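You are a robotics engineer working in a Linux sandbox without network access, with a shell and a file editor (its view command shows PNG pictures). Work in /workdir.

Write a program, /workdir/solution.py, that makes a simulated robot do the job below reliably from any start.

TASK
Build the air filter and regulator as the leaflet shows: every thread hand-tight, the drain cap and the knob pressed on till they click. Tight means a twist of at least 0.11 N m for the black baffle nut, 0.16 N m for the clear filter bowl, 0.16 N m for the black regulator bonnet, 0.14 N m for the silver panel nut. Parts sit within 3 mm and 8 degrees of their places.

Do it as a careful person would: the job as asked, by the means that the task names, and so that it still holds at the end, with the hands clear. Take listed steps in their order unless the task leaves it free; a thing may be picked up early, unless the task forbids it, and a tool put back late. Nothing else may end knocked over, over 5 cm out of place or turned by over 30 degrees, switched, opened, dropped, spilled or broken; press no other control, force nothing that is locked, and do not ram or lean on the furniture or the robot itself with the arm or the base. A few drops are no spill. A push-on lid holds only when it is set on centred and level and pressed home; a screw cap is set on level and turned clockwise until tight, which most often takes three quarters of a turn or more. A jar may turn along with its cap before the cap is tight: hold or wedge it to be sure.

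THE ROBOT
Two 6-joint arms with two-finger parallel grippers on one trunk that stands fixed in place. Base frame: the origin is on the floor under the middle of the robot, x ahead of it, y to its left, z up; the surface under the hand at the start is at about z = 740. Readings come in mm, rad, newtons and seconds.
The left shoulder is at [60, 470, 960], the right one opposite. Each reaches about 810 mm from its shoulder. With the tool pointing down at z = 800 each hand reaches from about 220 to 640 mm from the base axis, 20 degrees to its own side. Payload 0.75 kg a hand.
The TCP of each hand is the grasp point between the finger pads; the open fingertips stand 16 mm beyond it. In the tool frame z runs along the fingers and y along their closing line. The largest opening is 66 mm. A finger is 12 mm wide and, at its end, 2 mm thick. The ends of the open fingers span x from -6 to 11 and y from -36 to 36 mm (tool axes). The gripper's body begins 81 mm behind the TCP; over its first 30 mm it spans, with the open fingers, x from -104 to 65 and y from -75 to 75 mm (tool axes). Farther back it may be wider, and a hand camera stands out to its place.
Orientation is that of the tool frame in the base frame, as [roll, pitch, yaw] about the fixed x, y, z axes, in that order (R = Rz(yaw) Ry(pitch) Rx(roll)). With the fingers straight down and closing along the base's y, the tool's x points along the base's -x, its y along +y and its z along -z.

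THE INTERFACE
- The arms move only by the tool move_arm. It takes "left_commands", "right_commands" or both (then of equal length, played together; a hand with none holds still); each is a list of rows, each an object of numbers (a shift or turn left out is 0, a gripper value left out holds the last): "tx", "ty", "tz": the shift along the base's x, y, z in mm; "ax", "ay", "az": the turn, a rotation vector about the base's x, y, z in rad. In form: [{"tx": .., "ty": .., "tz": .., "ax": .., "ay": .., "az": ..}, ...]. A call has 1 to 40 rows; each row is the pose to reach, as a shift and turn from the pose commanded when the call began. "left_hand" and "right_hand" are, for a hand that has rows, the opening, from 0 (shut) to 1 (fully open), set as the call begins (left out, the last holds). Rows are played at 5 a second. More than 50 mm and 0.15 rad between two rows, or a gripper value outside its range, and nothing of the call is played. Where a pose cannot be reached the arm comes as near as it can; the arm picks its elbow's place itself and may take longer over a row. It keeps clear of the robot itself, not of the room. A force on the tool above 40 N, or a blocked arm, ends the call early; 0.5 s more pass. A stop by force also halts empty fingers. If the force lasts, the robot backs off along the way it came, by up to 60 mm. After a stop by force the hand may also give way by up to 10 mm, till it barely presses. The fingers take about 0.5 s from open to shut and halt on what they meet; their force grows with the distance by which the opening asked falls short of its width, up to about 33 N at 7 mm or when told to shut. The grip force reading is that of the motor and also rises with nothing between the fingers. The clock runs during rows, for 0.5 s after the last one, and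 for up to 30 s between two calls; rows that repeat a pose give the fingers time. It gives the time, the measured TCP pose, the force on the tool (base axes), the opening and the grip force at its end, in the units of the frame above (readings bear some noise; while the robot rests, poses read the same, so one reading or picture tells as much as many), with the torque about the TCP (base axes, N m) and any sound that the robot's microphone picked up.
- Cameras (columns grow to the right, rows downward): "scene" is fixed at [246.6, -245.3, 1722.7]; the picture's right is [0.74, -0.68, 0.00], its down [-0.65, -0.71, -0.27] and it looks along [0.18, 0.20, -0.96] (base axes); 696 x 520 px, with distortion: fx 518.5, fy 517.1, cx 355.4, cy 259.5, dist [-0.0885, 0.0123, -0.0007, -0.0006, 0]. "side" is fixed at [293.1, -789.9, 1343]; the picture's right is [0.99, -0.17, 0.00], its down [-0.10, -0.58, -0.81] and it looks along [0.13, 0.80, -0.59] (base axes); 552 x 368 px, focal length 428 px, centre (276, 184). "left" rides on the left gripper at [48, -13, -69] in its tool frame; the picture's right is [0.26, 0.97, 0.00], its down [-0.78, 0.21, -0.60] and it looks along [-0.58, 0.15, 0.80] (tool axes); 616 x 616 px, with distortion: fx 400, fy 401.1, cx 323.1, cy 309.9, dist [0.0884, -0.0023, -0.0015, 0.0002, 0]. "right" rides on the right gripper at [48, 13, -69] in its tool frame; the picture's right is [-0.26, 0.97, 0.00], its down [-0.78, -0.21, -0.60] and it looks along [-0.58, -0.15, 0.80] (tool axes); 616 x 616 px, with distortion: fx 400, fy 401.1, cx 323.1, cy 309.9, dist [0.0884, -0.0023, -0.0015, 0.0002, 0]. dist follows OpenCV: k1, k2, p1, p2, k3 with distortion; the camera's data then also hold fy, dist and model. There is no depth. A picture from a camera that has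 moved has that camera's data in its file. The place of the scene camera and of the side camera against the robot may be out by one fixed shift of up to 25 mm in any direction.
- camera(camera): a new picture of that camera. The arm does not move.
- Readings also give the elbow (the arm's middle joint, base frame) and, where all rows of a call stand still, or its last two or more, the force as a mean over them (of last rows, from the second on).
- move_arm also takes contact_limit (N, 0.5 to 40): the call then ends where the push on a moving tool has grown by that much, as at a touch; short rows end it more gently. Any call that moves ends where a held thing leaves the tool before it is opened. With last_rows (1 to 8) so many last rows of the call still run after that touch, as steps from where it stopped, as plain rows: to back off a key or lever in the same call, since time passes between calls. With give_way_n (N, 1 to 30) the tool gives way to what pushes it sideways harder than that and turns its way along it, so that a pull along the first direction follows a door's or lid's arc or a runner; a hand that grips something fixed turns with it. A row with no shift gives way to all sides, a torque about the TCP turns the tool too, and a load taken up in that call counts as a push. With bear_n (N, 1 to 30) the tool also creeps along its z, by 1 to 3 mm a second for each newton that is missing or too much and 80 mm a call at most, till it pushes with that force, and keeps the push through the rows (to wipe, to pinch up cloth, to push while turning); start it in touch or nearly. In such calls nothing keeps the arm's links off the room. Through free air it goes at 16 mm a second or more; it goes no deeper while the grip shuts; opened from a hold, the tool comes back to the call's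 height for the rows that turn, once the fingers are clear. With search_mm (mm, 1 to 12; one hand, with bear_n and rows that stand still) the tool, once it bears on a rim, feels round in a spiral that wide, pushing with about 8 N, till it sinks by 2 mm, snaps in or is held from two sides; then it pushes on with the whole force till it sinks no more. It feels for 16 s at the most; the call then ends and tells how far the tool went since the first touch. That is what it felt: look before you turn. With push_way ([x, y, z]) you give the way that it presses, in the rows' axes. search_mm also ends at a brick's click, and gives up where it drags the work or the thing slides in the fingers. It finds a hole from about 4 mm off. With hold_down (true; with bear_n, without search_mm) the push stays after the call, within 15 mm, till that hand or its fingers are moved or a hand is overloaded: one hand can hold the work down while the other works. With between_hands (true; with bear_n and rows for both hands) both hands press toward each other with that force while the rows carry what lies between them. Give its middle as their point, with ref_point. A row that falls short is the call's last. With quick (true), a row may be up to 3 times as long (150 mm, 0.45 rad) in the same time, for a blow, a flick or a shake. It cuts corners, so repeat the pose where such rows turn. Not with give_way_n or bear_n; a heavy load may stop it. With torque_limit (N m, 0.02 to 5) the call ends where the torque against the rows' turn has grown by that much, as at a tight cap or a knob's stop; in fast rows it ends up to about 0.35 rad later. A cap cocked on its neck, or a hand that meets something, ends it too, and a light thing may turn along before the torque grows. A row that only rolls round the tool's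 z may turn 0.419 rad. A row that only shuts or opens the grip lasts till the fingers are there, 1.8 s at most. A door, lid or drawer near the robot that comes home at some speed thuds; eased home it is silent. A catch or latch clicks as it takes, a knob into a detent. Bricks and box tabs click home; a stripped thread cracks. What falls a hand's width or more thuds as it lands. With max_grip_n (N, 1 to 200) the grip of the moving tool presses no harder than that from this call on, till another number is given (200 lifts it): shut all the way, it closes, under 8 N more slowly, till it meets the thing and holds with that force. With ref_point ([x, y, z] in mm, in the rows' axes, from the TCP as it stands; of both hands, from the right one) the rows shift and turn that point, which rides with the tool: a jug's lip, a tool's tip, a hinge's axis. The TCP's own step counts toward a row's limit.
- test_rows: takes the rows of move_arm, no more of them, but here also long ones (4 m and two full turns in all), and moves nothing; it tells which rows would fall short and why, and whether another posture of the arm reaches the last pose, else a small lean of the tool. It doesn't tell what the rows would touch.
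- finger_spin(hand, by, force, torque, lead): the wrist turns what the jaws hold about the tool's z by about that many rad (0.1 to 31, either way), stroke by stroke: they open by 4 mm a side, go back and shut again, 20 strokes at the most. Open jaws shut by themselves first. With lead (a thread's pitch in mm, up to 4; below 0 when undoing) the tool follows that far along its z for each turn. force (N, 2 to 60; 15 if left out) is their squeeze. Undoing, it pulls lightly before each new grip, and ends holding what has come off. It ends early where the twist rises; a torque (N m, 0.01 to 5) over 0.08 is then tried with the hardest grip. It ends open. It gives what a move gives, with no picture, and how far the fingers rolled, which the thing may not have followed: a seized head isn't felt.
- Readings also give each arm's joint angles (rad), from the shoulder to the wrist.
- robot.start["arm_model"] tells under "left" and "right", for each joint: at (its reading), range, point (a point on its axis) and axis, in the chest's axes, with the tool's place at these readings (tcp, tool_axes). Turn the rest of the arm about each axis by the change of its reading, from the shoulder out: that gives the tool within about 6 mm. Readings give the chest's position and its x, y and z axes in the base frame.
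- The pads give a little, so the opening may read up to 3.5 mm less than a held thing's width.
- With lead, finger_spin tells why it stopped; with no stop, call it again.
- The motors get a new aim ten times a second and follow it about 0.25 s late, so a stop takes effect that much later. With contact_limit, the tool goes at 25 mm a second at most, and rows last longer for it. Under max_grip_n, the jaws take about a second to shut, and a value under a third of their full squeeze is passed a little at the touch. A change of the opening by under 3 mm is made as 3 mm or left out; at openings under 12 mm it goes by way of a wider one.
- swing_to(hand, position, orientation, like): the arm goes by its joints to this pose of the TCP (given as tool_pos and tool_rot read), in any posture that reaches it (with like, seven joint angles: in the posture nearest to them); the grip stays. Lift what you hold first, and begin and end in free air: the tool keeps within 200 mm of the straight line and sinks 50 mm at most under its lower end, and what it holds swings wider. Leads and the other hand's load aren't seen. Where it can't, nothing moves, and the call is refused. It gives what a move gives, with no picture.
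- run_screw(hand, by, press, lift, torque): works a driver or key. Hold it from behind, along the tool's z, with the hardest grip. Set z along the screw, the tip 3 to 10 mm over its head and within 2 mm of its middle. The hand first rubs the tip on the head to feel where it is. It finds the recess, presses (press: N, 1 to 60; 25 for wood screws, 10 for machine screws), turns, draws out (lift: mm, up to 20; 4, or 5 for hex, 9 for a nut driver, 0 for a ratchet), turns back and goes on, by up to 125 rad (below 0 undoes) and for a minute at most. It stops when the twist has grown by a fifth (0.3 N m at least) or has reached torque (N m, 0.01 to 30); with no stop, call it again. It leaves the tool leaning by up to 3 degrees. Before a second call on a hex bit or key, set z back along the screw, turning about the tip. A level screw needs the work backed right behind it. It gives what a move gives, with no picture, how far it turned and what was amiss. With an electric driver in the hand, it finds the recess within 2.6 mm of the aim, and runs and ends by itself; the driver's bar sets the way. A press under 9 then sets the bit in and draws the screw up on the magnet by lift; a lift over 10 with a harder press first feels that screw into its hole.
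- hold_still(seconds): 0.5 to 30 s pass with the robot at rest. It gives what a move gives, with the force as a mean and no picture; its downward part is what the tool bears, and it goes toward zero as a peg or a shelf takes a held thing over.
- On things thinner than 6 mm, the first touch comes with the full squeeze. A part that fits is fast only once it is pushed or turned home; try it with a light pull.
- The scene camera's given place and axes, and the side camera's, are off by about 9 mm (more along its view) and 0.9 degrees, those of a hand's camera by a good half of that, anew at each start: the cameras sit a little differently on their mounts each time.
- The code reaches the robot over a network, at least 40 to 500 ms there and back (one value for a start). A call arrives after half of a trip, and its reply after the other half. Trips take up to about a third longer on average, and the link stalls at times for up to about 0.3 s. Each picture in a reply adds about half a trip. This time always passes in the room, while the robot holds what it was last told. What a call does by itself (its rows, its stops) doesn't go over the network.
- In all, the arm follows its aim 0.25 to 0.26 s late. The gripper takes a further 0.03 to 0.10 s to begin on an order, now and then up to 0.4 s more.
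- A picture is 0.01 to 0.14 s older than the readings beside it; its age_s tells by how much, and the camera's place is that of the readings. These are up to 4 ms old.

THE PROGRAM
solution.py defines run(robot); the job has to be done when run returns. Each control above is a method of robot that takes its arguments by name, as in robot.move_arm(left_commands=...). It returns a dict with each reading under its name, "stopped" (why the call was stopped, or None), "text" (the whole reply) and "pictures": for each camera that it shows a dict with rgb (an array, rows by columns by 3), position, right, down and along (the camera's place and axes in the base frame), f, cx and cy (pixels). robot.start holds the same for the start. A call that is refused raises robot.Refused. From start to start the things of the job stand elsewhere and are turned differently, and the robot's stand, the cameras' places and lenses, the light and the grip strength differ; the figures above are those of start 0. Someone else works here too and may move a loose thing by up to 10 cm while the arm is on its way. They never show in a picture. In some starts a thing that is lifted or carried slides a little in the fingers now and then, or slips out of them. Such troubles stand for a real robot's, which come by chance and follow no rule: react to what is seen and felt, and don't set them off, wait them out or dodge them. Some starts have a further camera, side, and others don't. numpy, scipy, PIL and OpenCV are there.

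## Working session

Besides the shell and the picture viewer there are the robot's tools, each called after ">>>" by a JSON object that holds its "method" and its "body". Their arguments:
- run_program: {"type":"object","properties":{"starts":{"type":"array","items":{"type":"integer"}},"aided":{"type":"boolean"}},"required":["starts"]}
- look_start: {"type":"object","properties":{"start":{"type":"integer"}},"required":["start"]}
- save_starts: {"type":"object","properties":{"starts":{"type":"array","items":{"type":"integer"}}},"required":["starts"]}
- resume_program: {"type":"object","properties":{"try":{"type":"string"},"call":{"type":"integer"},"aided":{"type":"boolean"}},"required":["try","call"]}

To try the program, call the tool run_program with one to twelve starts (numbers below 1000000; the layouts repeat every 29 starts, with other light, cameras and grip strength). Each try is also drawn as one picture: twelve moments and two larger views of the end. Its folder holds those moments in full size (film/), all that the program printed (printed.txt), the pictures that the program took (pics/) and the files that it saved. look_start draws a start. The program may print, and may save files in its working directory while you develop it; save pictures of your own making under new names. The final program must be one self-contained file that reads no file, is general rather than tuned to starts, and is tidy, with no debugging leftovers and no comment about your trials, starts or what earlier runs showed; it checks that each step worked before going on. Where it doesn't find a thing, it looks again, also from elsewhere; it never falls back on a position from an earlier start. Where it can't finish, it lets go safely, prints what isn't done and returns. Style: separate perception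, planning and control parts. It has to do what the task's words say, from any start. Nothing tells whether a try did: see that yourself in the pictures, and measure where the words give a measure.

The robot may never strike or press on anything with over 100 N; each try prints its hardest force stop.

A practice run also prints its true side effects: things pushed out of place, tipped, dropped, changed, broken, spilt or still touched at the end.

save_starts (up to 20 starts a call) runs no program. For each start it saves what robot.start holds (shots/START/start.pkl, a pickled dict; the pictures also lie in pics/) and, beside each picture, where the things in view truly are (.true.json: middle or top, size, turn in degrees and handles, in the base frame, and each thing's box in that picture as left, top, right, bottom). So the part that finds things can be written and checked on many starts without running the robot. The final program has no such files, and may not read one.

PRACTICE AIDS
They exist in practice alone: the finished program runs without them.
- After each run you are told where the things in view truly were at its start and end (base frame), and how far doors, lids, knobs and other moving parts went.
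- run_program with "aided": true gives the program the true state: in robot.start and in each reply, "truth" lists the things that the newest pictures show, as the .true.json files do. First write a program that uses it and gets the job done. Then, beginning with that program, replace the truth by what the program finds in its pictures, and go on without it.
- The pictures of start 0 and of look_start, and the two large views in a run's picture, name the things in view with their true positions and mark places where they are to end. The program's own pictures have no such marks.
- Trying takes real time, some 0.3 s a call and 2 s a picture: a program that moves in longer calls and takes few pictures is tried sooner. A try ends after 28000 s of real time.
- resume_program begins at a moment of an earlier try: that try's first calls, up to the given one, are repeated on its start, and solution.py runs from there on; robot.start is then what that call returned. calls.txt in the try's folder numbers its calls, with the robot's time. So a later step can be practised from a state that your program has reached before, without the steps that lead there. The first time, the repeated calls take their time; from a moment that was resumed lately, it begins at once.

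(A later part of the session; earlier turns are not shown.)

```bash
cd /workdir && cat src/35_catalog.py src/40_scene.py src/30_belief.py
```

```text
# =====================================================================================
# The things of the job. The body's frame lies between its two axes, under its plate, and the
# mat's where the body first stands. A part's lies in the middle of its bottom, as it is built in.
# =====================================================================================

TABLE_TOP, MAT_TOP, BODY_LEVEL = 740.0, 752.0, 754.1
STUD_TOP = 116.2
FILTER, REGULATOR = np.array([0.0, 48.0, 0.0]), np.array([0.0, -48.0, 0.0])
MAT = Block((-194.7, -329.5, -13.3), (104.7, 329.8, -2.1), 0.7)
MAT_CORE = Block(MAT.low + 2, MAT.high - 2, 0)
WORK_AREA = Block((-241, -560, -60), (215, 414, -14.1), 0)
BOSS = [(21.45, 48.2, 0), (21.45, 60.5, 0), (20.05, 62.2, 1)]
BODY_SHAPES = [
    Block((-49.7, -94.7, 0), (49.7, 94.7, 11.95), 0.7),
    Block((-32.05, 15.9, 12.4), (32.05, 80.1, 48.25), 4.15),
    Block((-32.05, -80.1, 12.4), (32.05, -15.9, 48.25), 4.15),
    Block((-19.9, -20, 15.4), (19.9, 20, 42.75), 3.4),
    Turned(BOSS + [(2.85, 62.2, 0), (2.85, 115.2, 0), (1.85, 116.2, 1), (0, 116.2, 0)], frame(FILTER)),
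    Turned(BOSS + [(8, 62.2, 0), (7, 60.9, 1), (7, 50, 0), (0, 50, 0)], frame(REGULATOR)),
    Turned([(15.7, 32, 1), (15.7, 40.8, 0), (14.6, 40.8, 1), (0, 40.8, 0)],
           frame(REGULATOR + 31.4 * UP, about_y(-np.pi / 2))),
    prism([(11.5 * np.cos(a), 30 + 11.5 * np.sin(a)) for a in np.arange(6) * np.pi / 3], -90, 90),
]
STANDS = [Turned([(radius, -2, 0), (radius, top, 0), (0, top, 0)], frame((x, y, 0)))
          for x, y, radius, top in [(-145, 135, 20.4, 5), (-145, -135, 4.5, 7), (-145, -210, 8.5, 5),
                                    (-60, -210, 7.5, 7)]]
STANDS += [Block((-177, 129.5, -2), (-113, 140.5, 4), 0)]
STUD_ROOM = Turned([(6, 0, 0), (6, STUD_TOP, 0)], frame(FILTER))
LEAFLET = [Block((180 + 0.6 * low, -220, -14), (420, 220, low + 30), 0) for low in range(-14, 250, 30)]
ROOM_SHAPES = [Block((-500, -2000, 0), (2000, 2000, TABLE_TOP), 0), Block((-500, -800, 0), (180, 800, 845), 0)]


@dataclass(frozen=True)
class Hold:
    """Where the fingers meet a part."""
    height: float
    width: float
    depth: float         # behind the fingertips
    aside: float = 0.0   # from the part's axis, for a ring that is taken by its wall
    across: float = 1.0  # from the middle of the fingertips' edge, toward its lower corner
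    room: float = 14.0   # by which they are opened wider beforehand
    tilts: tuple = (0, 4)  # of the tool, at which the fingers clear the rest of the part
    dislike: float = 0.0


@dataclass(eq=False)
class Kind:
    name: str
    axis: np.ndarray     # of the filter or of the regulator
    entry: float         # height of its bottom where it first meets what guides it
    seat: float          # height of its bottom when it is home
    squeeze: float
    holds: list
    colours: list        # logarithms of red, green and blue, less those of the mat
    profile: list
    shiny: bool = False
    reversible: bool = False
    soft: bool = False
    crisp: float = 1.0   # how well its edges show
    drop: float = 0.0    # how far it has to fall, since the fingers cannot follow
    proud: float = 0.0   # how far above its seat it stays when it is only set on
    twist: float = 0.0   # that makes its thread tight
    push: Hold = None    # where it is pressed home
    clicks: bool = False

    def __post_init__(self):
        self.shape = Turned(self.profile)
        self.radius, self.height = self.shape.profile.max(0)
        self.reach = np.hypot(self.radius, self.height / 2)

    @cached_property
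    def rests(self):
        """The tilts at which it can lie still on a flat top."""
        corners = np.vstack([self.shape.profile, self.shape.profile * [-1, 1]]) - [0, self.height / 2]
        hull, tilts = ConvexHull(corners), []
        for ends, (out, up, _) in zip(corners[hull.simplices], hull.equations):
            low, high = sorted(ends @ [-up, out])
            if out > -1e-6 and high - low > max(5, 0.3 * self.radius) and low < 1 and high > -1:
                tilts.append(np.arccos(-up))
        return [tilt for tilt in sorted(tilts) if tilt < 2 or not self.reversible]


KINDS = [
    Kind("small valve spring", REGULATOR, 62.2, 50, 8, [Hold(18, 12.3, 2)], [(0.07, 0.04, 0.14)],
         [(4.7, 0, 0), (5.55, 0, 0), (6.15, 0.6, 1), (6.15, 21.4, 1), (5.55, 22, 0), (5.2, 22, 0),
          (4.7, 21.4, 1), (4.7, 0, 0)], shiny=True, reversible=True, crisp=0.9),
    Kind("red bowl seal", FILTER, 62.2, 48.2, 10, [Hold(2.8, 3, 1, side, 3.9, 10) for side in (23.5, -23.5)],
         [(0.15, -0.45, -0.55)],
         [(22.1, 1.1, 1), (23.6, 0, 1), (25.1, 1.1, 1), (25.1, 4, 1), (23.6, 5.1, 1), (22.1, 4, 1),
          (22.1, 1.1, 0)], shiny=True, reversible=True, proud=12.8,
         push=Hold(5.1, 45.5, 0, 0, 3.4, 0)),
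    Kind("brass poppet", REGULATOR, 72, 63.2, 8, [Hold(13, 15, 2)], [(-0.7, -0.8, -0.9), (0.15, 0, -0.15)],
         [(0, 0, 0), (3.9, 0, 1), (3.9, 8.5, 0), (7.5, 8.5, 1), (7.5, 15, 1), (7.5, 17.2, 1),
          (2.4, 17.2, 1), (2.4, 29.4, 1), (1.8, 30, 0), (0, 30, 0)], shiny=True),
    Kind("white swirl vane", FILTER, 116.2, 62.2, 8, [Hold(6.5, 33, 2)], [(0.33, 0.27, 0.33)],
         [(3.65, 0, 0), (16.55, 0, 1), (16.55, 11.8, 1), (15.05, 11.8, 1), (8.9, 11.8, 1),
          (3.65, 11.8, 1), (3.65, 0, 0)], reversible=True),
    Kind("white valve seat", REGULATOR, 93.5, 62.2, 8, [Hold(12, 28.2, 3)], [(0.41, 0.35, 0.43)],
         [(2.95, 0, 0), (14.1, 0, 1), (14.1, 22.1, 1), (13.2, 23, 1), (2.95, 23, 1), (2.95, 0, 0)]),
    Kind("bronze filter element", FILTER, 116.2, 74.2, 8, [Hold(17, 26, 4)], [(0.14, -0.17, -0.61)],
         [(3.6, 0, 0), (12, 0, 1), (13, 1, 1), (13, 31.2, 1), (12, 32.2, 1), (4.6, 32.2, 0),
          (3.6, 31.2, 1), (3.6, 0, 0)], reversible=True),
    Kind("black diaphragm", REGULATOR, 93.5, 85.4, 5,
         [Hold(8.5, 13.8, 1.5, tilts=(0, 1.3)), Hold(10, 13.8, 1, 0, 2.7, 8, (0, 1.3), 1)], [(-0.3, -0.39, -0.39)],
         [(0, 0, 0), (19.35, 0, 1), (19.35, 1.5, 1), (15, 1.5, 1), (15, 3, 1), (6.9, 3, 1),
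          (6.9, 12.6, 1), (5.45, 14, 1), (0, 14, 0)], shiny=True, soft=True),
    Kind("black baffle nut", FILTER, 116.2, 106.2, 15, [Hold(11, 22.1, 2, tilts=(0, 1.65))], [(-1.34, -1.42, -1.3)],
         [(3.3, 0, 0), (17.05, 0, 1), (17.05, 2.5, 1), (11.05, 2.5, 1), (11.05, 14.5, 1),
          (3.3, 14.5, 1), (3.3, 0, 0)], proud=5.8, twist=0.11),
    Kind("green main spring", REGULATOR, 99.6, 88.3, 8, [Hold(20, 21.6, 4)], [(-0.87, -0.45, -0.77)],
         [(7.75, 0, 0), (9.8, 0, 0), (10.8, 1.2, 1), (10.8, 30.7, 1), (9.5, 32, 0), (8.75, 32, 0),
          (7.75, 30.7, 1), (7.75, 0, 0)], reversible=True, crisp=0.75),
    Kind("steel spring button", REGULATOR, 120.3, 114.3, 8, [Hold(11, 22.1, 1.5), Hold(2.5, 14, 1, tilts=(2.0, 4), dislike=1)], [(0.24, 0.18, 0.27)],
         [(0, 0, 0), (7, 0, 1), (7, 6.2, 0), (11.05, 6.2, 1), (11.05, 14.3, 1), (10.05, 15.3, 1),
          (3, 15.3, 1), (0, 13.3, 0)], shiny=True),
    Kind("black regulator bonnet", REGULATOR, 129.6, 48.2, 25, [Hold(40, 51.7, 8), Hold(76, 30.8, 6, tilts=(0, 2.0))],
         [(-1.18, -1.27, -1.15)],
         [(0, 45, 0), (22.5, 45, 0), (22.5, 0, 1), (25.85, 0, 1), (25.85, 46.05, 1), (23.85, 49.1, 1),
          (15.5, 49.1, 0), (15.5, 62.1, 1), (15.4, 87, 1), (13.9, 89, 1), (0, 89, 0)],
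         proud=3.8, twist=0.16),
    Kind("clear filter bowl", FILTER, 121, 53.3, 15, [Hold(58, 50.2, 6)], [(-0.15, -0.09, 0.09)],
         [(0, 0, 0), (25.1, 0, 1), (25.1, 7.4, 1), (25.1, 70, 0), (22.7, 77.2, 0), (13.8, 83.8, 0),
          (4.45, 85.7, 1), (4.45, 95, 1), (3.45, 96, 1), (1.5, 96, 1), (0, 96, 0)], proud=4.8, twist=0.16),
    Kind("silver panel nut", REGULATOR, 137.2, 97.3, 15,
         [Hold(5.5, 46.4, 1)] + [Hold(5.5, 6.9, 1, side, 3.9, 7, dislike=4) for side in (19.75, -19.75)], [(0.2, 0.08, 0.1)],
         [(16.3, 0, 1), (23.2, 0, 1), (23.2, 8.8, 1), (22.35, 9.6, 1), (17.15, 9.6, 1),
          (16.3, 8.8, 1), (16.3, 0, 0)], shiny=True, reversible=True, proud=4.9, twist=0.14),
    Kind("black bowl guard", FILTER, 135, 48.2, 6, [Hold(54, 56.8, 3)], [(-0.93, -0.93, -0.89)],
         [(25.85, 0, 1), (28.4, 0, 1), (28.4, 60, 1), (25.85, 60, 1), (25.85, 0, 0)], reversible=True, drop=18),
    Kind("blue adjusting knob", REGULATOR, 137.2, 110.5, 15, [Hold(17, 42.4, 4)], [(-0.96, -0.44, 0.2)],
         [(0, 0, 0), (21.1, 0, 1), (21.1, 28, 1), (19, 31, 1), (0, 31, 0)], proud=1.5, clicks=True,
         push=Hold(31, 0, 0, 0, 4.7, 3)),
    Kind("orange drain cap", FILTER, 149.3, 139.2, 15, [Hold(8, 17.4, 2)], [(0.37, -0.48, -0.94)],
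         [(0, 0, 0), (8.6, 0, 1), (8.6, 14, 1), (7.6, 15, 1), (0, 15, 0)], proud=1.5, clicks=True,
         push=Hold(15, 0, 0, 0, 4.7, 3)),
]


# =====================================================================================
# Perception: the scene, kept up to date from the hand cameras' pictures
# =====================================================================================

class Part(Link):
    def __init__(self, belief, kind):
        super().__init__(belief, shapes=[kind.shape])
        self.kind, self.known = kind, False
        self.on = False      # it sits on its seat
        self.home = False    # and nothing more has to be done to it
        self.shaken = False  # since it was last seen there

    def lies(self, parent, pose, spread):
        """It is found with this pose on the mat or the body, give or take a spread in their axes."""
        self.put(parent, pose, 0)
        axes = np.kron(np.eye(2), pose[:3, :3].T)
        self.belief.covariance[self.slot, self.slot] = axes @ np.diag(np.square(spread)) @ axes.T
        self.known = True

    @property
    def middle(self):
        return apply(self.pose, UP * self.kind.height / 2)

    @property
    def play(self):
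        """How far it may stand above its seat by now, and by about how much it may lean there."""
        proud = 0 if self.home else self.kind.proud
        return proud, 0.03 + 0.1 * min(proud, 6) / self.kind.radius


class Scene:
    def __init__(self, start):
        self.belief = Belief()
        self.hands = {hand: HandModel(self.belief, hand, start) for hand in HANDS}
        self.mat = Link(self.belief, shapes=[MAT])
        self.body = Link(self.belief, self.mat, None, (0.4, 0.4, 0.2, 0.001, 0.001, 0.002), BODY_SHAPES)
        self.parts = [Part(self.belief, kind) for kind in KINDS]

    def follow(self, reply):
        for model in self.hands.values():
            model.follow(reply)

    def jolt(self, shift):
        """The body stands loose on the mat, and may have been pushed about this far."""
        self.body.loosen(shift * np.array([1, 1, 0, 0, 0, 0.01]))
        for part in self.parts:
            part.shaken = True

    def seat_of(self, kind, height=None):
        return self.body.pose @ frame(kind.axis + UP * (kind.seat if height is None else height))

    def on_seat(self, part):
        """How far a part is from its seat, and how far its axis leans."""
        pose = part.seen_from(self.body)
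        lean = np.arccos(np.clip(abs(pose[2, 2]) if part.kind.reversible else pose[2, 2], -1, 1))
        return apply(pose, UP * part.kind.height / 2) - part.kind.axis - UP * (part.kind.seat + part.kind.height / 2), lean

    def judge(self, part):
        """Notes whether a part, as it was last seen, sits on its seat as it should."""
        (proud, tipping), (offset, lean) = part.play, self.on_seat(part)
        part.on = bool(np.hypot(*offset[:2]) < 2.6 and offset[2] < proud + 2.5 and lean < 3.7 * tipping)
        part.home, part.shaken = part.on and (part.home or not part.kind.proud), False

    def over_seat(self, part):
        return part.on or part.known and np.hypot(*self.on_seat(part)[0][:2]) < 25

    def suppose_seated(self, part):
        proud, tipping = part.play
        part.lies(self.body, frame(part.kind.axis + UP * (part.kind.seat + 0.8 * proud)),
                  (1.0, 1.0, 1.0 + 0.3 * proud, tipping, tipping, 0))

    def guide_of(self, kind):
        """The part whose top another first meets, if there is one."""
        return next((part for part in self.parts[:KINDS.index(kind)] if part.kind.axis is kind.axis
                     and abs(part.kind.seat + part.kind.height - kind.entry) < 2), None)

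    def blockers(self, hand, link):
        """What may stand between a hand's camera and a link."""
        camera = self.hands[hand].camera
        back, blockers = inverse(camera.pose), []
        for part in self.parts:
            if part.known and part is not link:
                if isinstance(link, Part):
                    here, there = apply(back, [link.middle, part.middle])
                    span = (link.kind.reach + 15) / np.linalg.norm(here) + part.kind.reach / np.linalg.norm(there)
                    if angle_between(here, there) > 1.1 * span:
                        continue
                blockers.append((part.kind.shape, back @ part.pose))
        if link is not self.mat:
            blockers.append((MAT_CORE, back @ self.mat.pose))
        if link is not self.body:
            blockers += [(shape, back @ self.body.pose) for shape in BODY_SHAPES]
        for name, model in self.hands.items():
            shapes = model.tool.shapes + (GRIPPER_SHAPES[name] if name != hand else [])
            blockers += [(shape, back @ model.tool.pose) for shape in shapes]
        return blockers

    def fit(self, hand, picture, link):
        """Where a picture shows a link. How far away a part is, its size tells only roughly."""
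        camera = self.hands[hand].camera
        expected, doubt = link.seen_from(camera), self.belief.doubt(camera, link)
        fit = EdgeFit(picture, link.shapes, self.blockers(hand, link))
        if not isinstance(link, Part):
            return fit.best(expected, doubt)
        ray = np.r_[apply(expected, UP * link.kind.height / 2), 0, 0, 0]
        blur = np.outer(ray, ray) * 0.02 ** 2 + np.diag(np.repeat([0.15, 0.08 / link.kind.reach], 3) ** 2)
        fit.sample_gap = np.clip(35 * link.kind.reach / np.linalg.norm(ray), 2.5, 5)
        sighting = fit.best(expected, doubt + blur)
        return sighting and replace(sighting.blurred(blur), support=sighting.support / link.kind.crisp)

    def colour_fits(self, hand, picture, part):
        """The share of a part's visible surface that has its colour in a picture."""
        model = self.hands[hand]
        colours = EdgeFit(picture, part.shapes, self.blockers(hand, part)).colours(part.seen_from(model.camera))
        return np.sum(likeness(part.kind, colours - model.mat_colour) > 0.2) / max(len(colours), 1)

    def sight(self, hand, picture, link, support=0.5):
        """Takes in where a picture shows a link, if it does so clearly."""
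        sighting = self.fit(hand, picture, link)
        if sighting is None or sighting.support < support or sighting.surprise > 30:
            return None
        self.belief.absorb(self.hands[hand].camera, link, sighting)
        return sighting

    def sight_in(self, pictures, link, support=0.5):
        """Does so for pictures by hand, and says how many showed the link."""
        return sum(self.sight(hand, picture, link, support) is not None for hand, picture in pictures.items())

    def confirms(self, pictures, part):
        """Takes in a part and says whether all pictures that should show it do so, in its colour."""
        shown = []
        for hand, picture in pictures.items():
            sighting = self.fit(hand, picture, part)
            if sighting is not None:
                clear = sighting.support > 0.55 and sighting.surprise < 30
                if clear:
                    self.belief.absorb(self.hands[hand].camera, part, sighting)
                shown.append(clear and self.colour_fits(hand, picture, part) > 0.25)
        return bool(shown) and all(shown)

    def shows_seated(self, pictures, part):
        self.suppose_seated(part)
        return self.confirms(pictures, part)

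    def sight_fingers(self, hand, picture):
        """Finds how a camera sits on its hand."""
        model = self.hands[hand]
        sighting = EdgeFit(picture, model.tool.shapes, hides_itself=False).best(
            model.tool.seen_from(model.camera), self.belief.doubt(model.camera, model.tool))
        if sighting is None or sighting.support < 0.88:
            return False
        self.belief.absorb(model.camera, model.tool, sighting)
        return True

    def pinched(self, hand, part, point, width):
        """The fingers have shut on a part: they centre it, and it may have swung or given between them."""
        model = self.hands[hand]
        pose = part.seen_from(model.tool)
        axis = unit(pose[:3, 2] * [1, 0, 1])
        height = (point - pose[:3, 3]) @ pose[:3, 2]
        middle = apply(pose, UP * height) * [1, 0, 1]
        model.pinch.put(model.tool, frame(middle), (1.0, 0.5, 1.0, 0.02, 0.05, 0.02))
        part.put(model.pinch, frame(point * [0, 1, 0] - axis * height, about_y(np.arctan2(axis[0], axis[2]))), 0)
        if part.kind.soft:
            part.shapes = [Turned(part.kind.profile, np.diag([1, min(model.opening / width, 1), 1, 1]))]

    def let_go(self, part, spread):
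        part.hang_on(self.mat)
        part.loosen(spread)
        part.shapes = [part.kind.shape]

    def sight_body_from_afar(self, picture):
        """Finds the body in a fixed camera's picture, as well as that camera's place is known."""
        back = inverse(picture.given_pose)
        axes = np.kron(np.eye(2), back[:3, :3])
        doubt = axes @ np.diag(np.square([60, 70, 12, 0.015, 0.015, 0.04])) @ axes.T
        fits = [EdgeFit(picture, [MAT] + BODY_SHAPES).best(back @ frame((500, y, BODY_LEVEL)), doubt)
                for y in (0, -100, 100)]
        best = max(filter(None, fits), key=lambda fit: fit.support, default=None)
        if best is None or best.support < 0.45:
            return False
        pose = picture.given_pose @ best.pose
        level = frame((*pose[:2, 3], BODY_LEVEL), about_z(np.arctan2(pose[1, 0], pose[0, 0])))
        self.mat.put(None, level, (20, 20, 0.3, 0.001, 0.001, 0.02))
        return True


# =====================================================================================
# Perception: what is believed about the arms, their cameras and the things of the job.
# All are links of one tree whose small errors share a Gaussian; each sighting narrows it.
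# =====================================================================================

def cross_matrix(v):
    return np.array([[0, -v[2], v[1]], [v[2], 0, -v[0]], [-v[1], v[0], 0]])


class Belief:
    def __init__(self):
        self.links = []
        self.covariance = np.zeros((0, 0))

    def enter(self, link):
        self.links.append(link)
        self.covariance = np.pad(self.covariance, (0, 6))
        return slice(len(self.covariance) - 6, len(self.covariance))

    def relation(self, viewer, link):
        """How the errors move a link as seen from another, in that one's axes."""
        pose = link.pose
        jacobian = link.jacobian(pose[:3, 3]) - viewer.jacobian(pose[:3, 3])
        return np.kron(np.eye(2), viewer.pose[:3, :3].T) @ jacobian

    def doubt(self, viewer, link):
        jacobian = self.relation(viewer, link)
        return jacobian @ self.covariance @ jacobian.T

    def absorb(self, viewer, link, sighting):
        total = np.zeros(len(self.covariance))
        for _ in range(3):
            jacobian = self.relation(viewer, link)
            shared = self.covariance @ jacobian.T
            gain = shared @ np.linalg.inv(np.eye(6) + sighting.information @ jacobian @ shared)
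            miss = difference(sighting.pose, link.seen_from(viewer)) + jacobian @ total
            step = gain @ (sighting.information @ miss + sighting.pull) - total
            for other in self.links:
                other.correct(step[other.slot])
            total += step
        self.covariance -= gain @ sighting.information @ shared.T
        self.covariance = (self.covariance + self.covariance.T) / 2


class Link:
    """A frame at an offset from its parent, give or take a spread in its own axes."""

    def __init__(self, belief, parent=None, offset=None, spread=0.0, shapes=()):
        self.belief, self.shapes = belief, shapes
        self.slot = belief.enter(self)
        self.put(parent, np.eye(4) if offset is None else offset, spread)

    def put(self, parent, offset, spread):
        """Forgets what was known of this link and begins anew."""
        self.parent, self.offset, self.correction = parent, offset, np.eye(4)
        self.fade(0.0, spread)

    def fade(self, kept, spread):
        """Keeps a share of the present error and draws the rest anew."""
        covariance = self.belief.covariance
        covariance[self.slot] *= kept
        covariance[:, self.slot] *= kept
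        self.loosen(np.sqrt(1 - kept ** 2) * np.asarray(spread))
        self.correction = nudged(np.eye(4), kept * difference(self.correction, np.eye(4)))

    def loosen(self, spread):
        self.belief.covariance[self.slot, self.slot] += np.eye(6) * np.square(spread)

    def hang_on(self, parent):
        """Goes over to another parent, staying where it is and as sure of it as before."""
        pose, covariance = self.pose, self.belief.covariance
        rows = (np.kron(np.eye(2), pose[:3, :3].T)
                @ (self.jacobian(pose[:3, 3]) - parent.jacobian(pose[:3, 3])))
        covariance[self.slot] = rows @ covariance
        covariance[:, self.slot] = covariance @ rows.T
        self.parent, self.offset, self.correction = parent, inverse(parent.pose) @ pose, np.eye(4)

    def correct(self, step):
        self.correction = self.correction @ frame(step[:3], turn(step[3:]))

    @property
    def pose(self):
        own = self.offset @ self.correction
        return own if self.parent is None else self.parent.pose @ own

    def seen_from(self, viewer):
        return inverse(viewer.pose) @ self.pose

    def jacobian(self, point):
        """How the errors shift and turn a point that rides on this link."""
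        jacobian = np.zeros((6, len(self.belief.covariance)))
        link = self
        while link is not None:
            pose = link.pose
            axes = pose[:3, :3]
            jacobian[:, link.slot] = np.block([[axes, cross_matrix(pose[:3, 3] - point) @ axes],
                                               [np.zeros((3, 3)), axes]])
            link = link.parent
        return jacobian


class HandModel:
    """Where a hand and its camera truly are, given what the motors read."""

    STAND_SPREAD = (5, 5, 4, 0.006, 0.006, 0)
    JOINT_SPREADS = [(0, 0, 0, 0.002, 0.002, 0.035), (0, 0, 0, 0.003, 0.035, 0),
                     (0, 0.5, 1, 0.003, 0.035, 0.003), (0.5, 0.5, 1, 0.003, 0, 0.035),
                     (0, 0, 0, 0.003, 0.035, 0), (0, 0, 0, 0.003, 0, 0.035),
                     (3, 3, 3, 0.01, 0.01, 0)]
    DRIFT = np.repeat([0.5, 0.002], 3)
    JITTER = np.repeat([0.25, 0.001], 3)
    MOUNT_SPREAD = (3.5, 3.5, 6, 0.008, 0.008, 0.008)

    def __init__(self, belief, hand, start):
        self.hand, self.read = hand, read_pose(start, hand)
        self.chain = [Link(belief, None, None, self.STAND_SPREAD)]
        for spread in self.JOINT_SPREADS:
            self.chain.append(Link(belief, self.chain[-1], None, spread))
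        self.drift = Link(belief, self.chain[-1], None, self.DRIFT)
        self.tool = Link(belief, self.drift, None, self.JITTER)
        self.pinch = Link(belief, self.tool)
        mount = inverse(self.read) @ Picture(start["pictures"][hand]).given_pose
        self.camera = Link(belief, self.tool, mount, self.MOUNT_SPREAD)
        self.mat_colour = np.full(3, 4.8)
        self.follow(start)

    def steps(self, angles):
        shoulder, *rest = joint_steps(self.hand, angles)
        return [frame(SHOULDER[self.hand]), frame(rotation=shoulder[..., :3, :3]), *rest]

    def follow(self, reply):
        read = read_pose(reply, self.hand)
        moved = np.linalg.norm(difference(read, self.read) * np.repeat([1, 200], 3))
        if moved > 0:
            self.drift.fade(np.exp(-moved / 150), self.DRIFT)
            self.tool.fade(0.0, self.JITTER)
        self.read, self.angles = read, joints_for(self.hand, read)
        for link, step in zip(self.chain, self.steps(self.angles)):
            link.offset = step
        self.opening = float(reply[self.hand + "_grip_width"])
        self.tool.shapes = finger_shapes(round(self.opening, 1))

    def truly_at(self, angles):
        steps = [step @ link.correction for step, link in zip(self.steps(angles), self.chain)]
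        return reduce(np.matmul, steps) @ self.drift.correction

    def angles_for(self, tool):
        """The joint readings at which the tool truly has this pose, or each of these."""
        read = tool @ inverse(self.truly_at(self.angles)) @ self.read
        for _ in range(4):
            angles = joints_for(self.hand, read)
            read = tool_at(self.hand, angles) @ inverse(self.truly_at(angles)) @ tool
        return joints_for(self.hand, read)
```

```bash
cd /workdir && cat src/50_planning.py
```

```text
# =====================================================================================
# Planning: where the gripper has room, and how a part gets from where it is to its seat
# =====================================================================================

TILTS = np.radians(np.arange(-180, 180, 5))
SPINS = np.radians(np.arange(0, 360, 10))
PLAIN_MANNERS = np.array([(spin, 0, 0) for spin in SPINS])  # spin, further tilt and cant
ALL_MANNERS = np.radians(list(product(range(0, 360, 5), (0, 2.5), range(-36, 37, 12))))
ARMS_APART = 38.0


class Obstacles:
    """The room, the body and the known parts, as upright columns. Parts may be thought away, or built in."""

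    def __init__(self, scene, without=(), built=()):
        things = [(ROOM_SHAPES, np.eye(4)), ([MAT] + STANDS + LEAFLET, scene.mat.pose),
                  (BODY_SHAPES + [STUD_ROOM], scene.body.pose)]
        things += [(part.shapes, part.pose) for part in scene.parts if (part.known or part.on) and part not in without]
        things += [(part.shapes, scene.seat_of(part.kind)) for part in built]
        self.columns = np.array([column for shapes, pose in things for shape in shapes
                                 for column in shape.columns(pose)], np.float32)

    def distance(self, points):
        """How far each point is from the nearest column, up to 30 mm."""
        points, nearest = points.astype(np.float32), np.full(points.shape[:-1], 30, np.float32)
        middle = points.reshape(-1, 3).sum(0) / max(nearest.size, 1)
        spread = np.linalg.norm(points[..., :2] - middle[:2], axis=-1).max(initial=0)
        for column in self.columns[beside(self.columns, middle) < spread + 30]:
            low = points[..., 2] < column[6] + 30
            off, above = beside(column, points[low])[:, 0], points[low][:, 2] - column[6]
            nearest[low] = np.minimum(nearest[low], np.where(off > 0, np.hypot(off, np.maximum(above, 0)), above))
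        return nearest


@lru_cache(maxsize=None)
def gripper_skin(hand, opening):
    """Points on the gripper, and how much room each wants."""
    fingers = [shape.skin(9) for shape in finger_shapes(opening)]
    points = np.vstack(fingers + [shape.skin(14) for shape in GRIPPER_SHAPES[hand]])
    points = points[points[:, 2] > -150]
    return points, np.clip(0.06 * (17 - points[:, 2]), 0.2, 5)


def crowding(obstacles, hand, opening, tools):
    """The cost of having the gripper in each of these poses."""
    def room(points, tools):
        return obstacles.distance(points @ np.swapaxes(tools[:, :3, :3], 1, 2) + tools[:, None, :3, 3])

    points, wanted = gripper_skin(hand, round(opening))
    cost, tips = np.full(len(tools), np.inf), points[:, 2] > 10
    hopeful = (room(points[::17], tools) > wanted[::17] - 1.5).all(1)
    spare = room(points, tools[hopeful]) - wanted
    lack = np.maximum(-spare.min(1), 0)
    cost[hopeful] = (2 * np.exp(-spare[:, ~tips].min(1) / 4) + np.exp(-spare[:, tips].min(1) / 1.5)
                     + np.where(lack < 1.5, 4 * lack, np.inf))
    return cost


@lru_cache(maxsize=None)
def arm_skins(hand):
    """Points on the forearm and on the open gripper, each in its own frame."""
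    return FOREARM_SHAPE.skin(30), np.vstack([shape.skin(20) for shape in finger_shapes(FULL_OPENING) + GRIPPER_SHAPES[hand]])


def swept(hand, path):
    """Points on an arm in each of its postures along a path."""
    frames = list(accumulate(joint_steps(hand, np.atleast_2d(path)), np.matmul))
    return np.vstack([apply(pose, skin) for poses, skin in zip((frames[3], frames[6]), arm_skins(hand)) for pose in poses])


def arms_gap(hand, path, other_path):
    """How near the arms come to each other on their paths, up to 60 mm."""
    return min(KDTree(swept(OTHER[hand], other_path)).query(swept(hand, path), distance_upper_bound=60)[0].min(), 60)


def strain(angles):
    """The cost of an arm's posture: it is least sure when stretched, or with its wrist wound up."""
    cost = (6 * np.maximum(1.1 - angles[..., 2], 0) ** 2 + 4 * np.maximum(0.5 - angles[..., 4], 0) ** 2
            + 0.05 * (angles[..., 3] ** 2 + angles[..., 5] ** 2))
    return np.where(joint_room(angles) > 0, cost, np.inf)


@dataclass
class Grasp:
    """The tool leans from the part's axis by the tilt, toward the spin. With a cant, the closing
    line is not square to the axis, and the part swings round as the fingers shut."""
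    hand: str
    hold: Hold
    tilt: float
    spin: float
    cant: float = 0.0

    @property
    def opening(self):
        return min(self.hold.width + self.hold.room, FULL_OPENING)

    @property
    def pinch(self):
        """The point of the part's axis at the height of the hold, in the tool's frame."""
        across = TIP_MIDDLE + np.copysign(self.hold.across, self.tilt + 0.01)
        return np.stack(np.broadcast_arrays(across, self.hold.aside, 17 - self.hold.depth), -1)

    @property
    def tool(self):
        """In the part's frame."""
        return (frame(UP * self.hold.height, about_z(self.spin))
                @ frame((0, -self.hold.aside, 0), about_x(self.cant) @ about_y(np.pi - self.tilt))
                @ frame(-self.pinch * [1, 0, 1]))


class Access:
    """How well a part in some pose can be taken or left: costs by hand, hold, tilt and manner."""

    def __init__(self, scene, obstacles, pose, holds, manners=PLAIN_MANNERS, lift=40.0, tilts=(-4, 4)):
        self.holds, self.pose, self.manners = holds, pose, manners
        self.costs = np.full((len(HANDS), len(holds), len(TILTS), len(manners)), np.inf)
        spin, nod, cant = np.broadcast_to(manners.T[:, None], (3, *self.costs.shape[2:]))
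        tilt = TILTS[:, None] + nod
        for (i, hand), (j, hold) in product(enumerate(HANDS), enumerate(holds)):
            grasps = Grasp(hand, hold, tilt, spin, cant)
            tools = pose @ grasps.tool
            lean, slope = np.arccos(np.clip(-tools[..., 2, 2], -1, 1)), np.abs(tools[..., 2, 1])
            cost = lean ** 2 + 10 * slope ** 2 + 10 * cant ** 2 + hold.dislike
            fit = ((lean < 1.1) & (slope < 0.6) & (tilt > tilts[0]) & (tilt < tilts[1])
                   & (np.abs(cant) * hold.width < 7) & (np.abs(tilt) >= hold.tilts[0]) & (np.abs(tilt) < hold.tilts[1]))
            for rise in (0, lift):
                cost[fit] += strain(scene.hands[hand].angles_for(shifted(tools[fit], rise * UP))) / 2
                fit &= np.isfinite(cost)
            self.costs[i, j][fit] = cost[fit] + crowding(obstacles, hand, grasps.opening, tools[fit])
        self.best = self.costs.min(-1)

    def grasp(self, index):
        hand, hold, tilt = index
        spin, nod, cant = self.manners[self.costs[index].argmin()]
        return Grasp(HANDS[hand], self.holds[hold], TILTS[tilt] + nod, spin, cant)


def access_where_it_lies(scene, obstacles, part):
    """In plain ways if they are easy, else in all ways, and if need be with a snug hold."""
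    holds = part.kind.holds
    snug = [replace(hold, depth=1, room=5, dislike=hold.dislike + 1.5) for hold in holds]
    tried = []
    for options in ((holds, PLAIN_MANNERS), (holds, ALL_MANNERS), (snug, ALL_MANNERS)):
        tried.append(Access(scene, obstacles, part.pose, *options))
        if tried[-1].best.min() < 3.5:
            break
    return min(tried, key=lambda access: access.best.min())


class Carry:
    """The best way to take a part from one pose and leave it in another."""

    EFFORT = 1.5

    def __init__(self, source, goal, to_seat=False):
        costs = source.best + goal.best
        index = np.unravel_index(costs.argmin(), costs.shape)
        self.cost, self.to_seat = costs[index] + self.EFFORT, to_seat
        self.take, self.leave, self.goal = source.grasp(index), goal.grasp(index), goal


def free_places(scene, obstacles, kind, rotations, count):
    """Poses in which a part, turned in one of these ways, could rest at roomy spots of the mat."""
    grid = np.array(list(product(np.arange(-160, 50, 12), np.arange(-270, 310, 12), [0])))
    grid = apply(scene.mat.pose, grid[((grid > MAT.low + kind.reach) & (grid < MAT.high - kind.reach))[:, :2].all(1)])
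    standing = obstacles.columns[obstacles.columns[:, 6] > MAT_TOP + 2]
    room = beside(standing, grid).min(1)
    for _ in range(count):
        spot = grid[room.argmax()].copy()
        room[np.linalg.norm(grid - spot, axis=1) < 70] = 0
        for rotation in rotations:
            pose = Rest(kind, rotation, MAT_TOP, ()).along(spot, -UP)
            if beside(standing, apply(pose, kind.shape.rings)).min() > 10:
                yield pose


def on_its_side(kind):
    return about_z(np.arange(8) * np.pi / 4) @ about_y(min(kind.rests, key=lambda tilt: abs(tilt - np.pi / 2)))


def best_carry(scene, kind, here, obstacles, to_seat):
    """The next carry on a part's way to its seat: there at once, or to stand or lie on the mat."""
    access, least = partial(Access, scene, obstacles, holds=kind.holds), here.best.min()
    if np.isinf(least):
        return None
    seat = access(scene.seat_of(kind, kind.seat + kind.proud), lift=kind.entry - kind.seat + 15, tilts=(-0.3, 0.9))
    totals, stands = {}, []
    if to_seat:
        carry = Carry(here, seat, to_seat)
        totals[carry] = carry.cost
    for rotations, count, enough in (([np.eye(3)], 5, 5), (on_its_side(kind), 3, 11)):
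        if min(totals.values(), default=np.inf) < least + enough:
            break
        places = [access(pose) for pose in free_places(scene, obstacles, kind, rotations, count)]
        for place in places:
            onward = [Carry(place, stand).cost + Carry(stand, seat).cost for stand in stands]
            carry = Carry(here, place)
            totals[carry] = carry.cost + min(Carry(place, seat).cost, place.best.min() + 14, *onward)
        stands = places
    return min((carry for carry in totals if np.isfinite(carry.cost)), key=totals.get, default=None)


def plan_carry(scene, part, to_seat=True):
    obstacles = Obstacles(scene, [part])
    return best_carry(scene, part.kind, access_where_it_lies(scene, obstacles, part), obstacles, to_seat)


def plan_clearing(scene, part):
    """A carry that takes a part from where the growing assembly would come to bar it, if it lies there."""
    before = scene.parts[:scene.parts.index(part)]
    later = Access(scene, Obstacles(scene, [part, *before], before), part.pose, part.kind.holds).best.min()
    if later < 3.5:
        return None
    here = access_where_it_lies(scene, Obstacles(scene, [part]), part)
    if here.best.min() > later - 0.5:
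        return None
    return best_carry(scene, part.kind, here, Obstacles(scene, [part], before), to_seat=False)


def plan_putting_down(scene, part, grasp):
    """How and where a part that is held with this grasp can be left on the mat, if it can be upright."""
    obstacles = Obstacles(scene, [part])
    index = HANDS.index(grasp.hand), 0, np.abs(TILTS - grasp.tilt).argmin()
    for rotations in ([np.eye(3)], on_its_side(part.kind), [about_y(np.pi)]):
        for pose in free_places(scene, obstacles, part.kind, rotations, 5):
            place = Access(scene, obstacles, pose, [grasp.hold], tilts=(grasp.tilt - 0.1, grasp.tilt + 0.1))
            if place.best[index] < 6 + grasp.hold.dislike:
                return place.grasp(index), pose
    raise Setback("there is no room to put it down")


def plan_stroke(scene, part):
    """The grasps, in clockwise order, of the widest easy stroke that turns a part on its thread."""
    kind = part.kind
    holds = [Hold(hold.height - hold.depth, hold.width, 0, across=2) for hold in kind.holds if not hold.aside]
    access = Access(scene, Obstacles(scene, [part]), scene.seat_of(kind), holds, lift=12, tilts=(-0.01, 0.9))
    worths = 4.5 - np.minimum(access.costs, 100)
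    runs = [sum(np.roll(worths, back, -1) for back in range(count)) for count in range(4, 15)]
    extra, hand, hold, tilt, first = np.unravel_index(np.argmax(runs), np.shape(runs))
    if np.max(runs) < -50:
        raise Setback("there is no room to turn it")
    return [Grasp(HANDS[hand], holds[hold], TILTS[tilt], spin)
            for spin in SPINS[first] - np.arange(0, SPINS[extra + 3] + 0.02, 0.12)]


def plan_push(scene, part):
    access = Access(scene, Obstacles(scene, [part]), scene.seat_of(part.kind), [part.kind.push],
                    lift=25, tilts=(0.15, 0.7))
    if np.isinf(access.best.min()):
        raise Setback("there is no room to press it")
    return access.grasp(np.unravel_index(access.best.argmin(), access.best.shape))


def cruise_height(scene, held):
    """The height of the tool at which it, and what it holds, pass over everything."""
    top = max([scene.body.pose[2, 3] + STUD_TOP] + [
        column[-1] for part in scene.parts if (part.known or part.on) and part is not held
        for column in part.kind.shape.columns(part.pose)])
    return top + 45 + (0 if held is None else np.linalg.norm(held.seen_from(held.parent)[:3, 3]))


def flight(model, goal, height):
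    """Joint angles that take a tool straight up to the height, across, and straight down to the goal."""
    def climb(tool):
        rise = max(height - tool[2, 3], 0)
        return shifted(tool, np.outer(np.linspace(0, rise, int(rise / 25) + 2), UP))

    up, down = climb(model.tool.pose), climb(goal)[::-1]
    ends = model.angles_for(np.array([up[-1], down[0]]))
    across = model.truly_at(np.linspace(*ends, int(np.abs(ends[1] - ends[0]).max() / 0.12) + 2))
    across[:, 2, 3] = np.maximum(across[:, 2, 3], np.linspace(*across[[0, -1], 2, 3], len(across)))
    poses = np.concatenate([up, across, down])
    moves = np.r_[False, np.abs(np.diff(poses, axis=0)).max((1, 2)) > 0.02]
    return np.clip(model.angles_for(poses[moves] if moves.any() else poses[-1:]), *JOINT_RANGE)


def flight_is_clear(scene, hand, goal):
    """Whether an empty hand gets to a goal without coming near the other arm, or nearer than it is."""
    model, other = scene.hands[hand], scene.hands[OTHER[hand]]
    gap = arms_gap(hand, flight(model, goal, cruise_height(scene, None)), other.angles)
    return gap > min(ARMS_APART, arms_gap(hand, model.angles, other.angles)) - 5


def heading_to(hand, point):
    return np.arctan2(*(point - SHOULDER[hand])[1::-1])


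def plan_view(scene, hand, point, distance, elevation, aside=0.0, other_tools=()):
    """A tool pose from which its camera sees a point past the fingers, as near to the wish as may be.
    It keeps clear of the other arm, as that is now and with its tool in each of the given poses."""
    model, other, obstacles = scene.hands[hand], scene.hands[OTHER[hand]], Obstacles(scene)
    other_path = [other.angles] + [other.angles_for(tool) for tool in other_tools]
    far, tilt, spin = (grid.ravel() for grid in np.meshgrid(
        distance * np.array([1, 1.1, 1.2, 1.4, 1.7]), np.radians(np.arange(-25, 66, 5)), np.radians(np.arange(-70, 71, 10))))
    camera = model.camera.seen_from(model.tool)
    sight = camera[:3, :3] @ unit([0, -0.36, 1])
    tools = frame(point, tool_axes(heading_to(hand, point) + spin, tilt)) @ frame(-camera[:3, 3] - np.outer(far, sight))
    angles, steepness = model.angles_for(tools), np.arcsin(-(tools[:, :3, :3] @ sight)[:, 2])
    cost = 0.3 * strain(angles) + 8 * (steepness - elevation) ** 2 + 2 * (spin - aside) ** 2 + 3 * (far / distance - 1)
    order = np.argsort(cost)
    points, _ = gripper_skin(hand, round(FULL_OPENING))
    for index in order[np.isfinite(cost[order])]:
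        if (obstacles.distance(apply(tools[index], points)).min() > 22
                and arms_gap(hand, angles[index], other_path) > ARMS_APART and flight_is_clear(scene, hand, tools[index])):
            return tools[index]
    raise Setback("no camera can be brought to look there")


def search_spots():
    """Places in the mat's frame that cover where a part may lie."""
    low, high = WORK_AREA.low + [20, 120, 0], WORK_AREA.high - [40, 20, 0]
    spots = np.array(list(product(*np.linspace(low[:2], high[:2], 21).T, [0])))
    return spots[beside(GROUND[2:3], spots)[:, 0] > 5]


def next_spot(spots, last):
    """Where to look so as to see the most spots, above all those near where something last was."""
    def nearness(points, span):
        return np.exp(-(np.linalg.norm(spots[:, None] - points, axis=2) / span) ** 4)

    worth = 1 + (100 * nearness(np.array(last), 120).max(1) if last else 0.002 * (spots[:, 1] + 450))
    return spots[(worth @ nearness(spots, 150)).argmax()]


def parking(hand):
    return frame(SHOULDER[hand] + [230, 90 * SENSE[hand], 60], tool_axes(0.35 * SENSE[hand], 0.2))


def way_in(scene, kind, height):
    """A part's pose at some height: over what guides it at first, and on the true axis in the end."""
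    goal, guide = scene.seat_of(kind, height), scene.guide_of(kind)
    if guide is None:
        return goal
    aside = (apply(guide.pose, UP * guide.kind.height) - goal[:3, 3]) * [1, 1, 0]
    return shifted(goal, aside * np.clip((height - kind.seat) / (kind.entry - kind.seat - 3), 0, 1))


def next_try(catches):
    """How far aside a part's way in most likely is, after it has caught at these offsets."""
    grid = np.array(list(product(np.linspace(-4, 4, 33), repeat=2)))
    odds = np.exp(-np.square(grid).sum(1) / 4)
    for catch in catches:
        odds *= 1 - 0.9 * np.exp(-np.square(grid - catch).sum(1) / 2.5)
    return np.r_[grid[odds.argmax()], 0]


def aligned(tool, part, goal):
    """Where a tool must be for a part, which now has this pose with it, to stand at the goal."""
    tool = swung(tool, part[:3, 3], turn_between(part[:3, 2], goal[:3, 2]))
    return shifted(tool, goal[:3, 3] - part[:3, 3])
```

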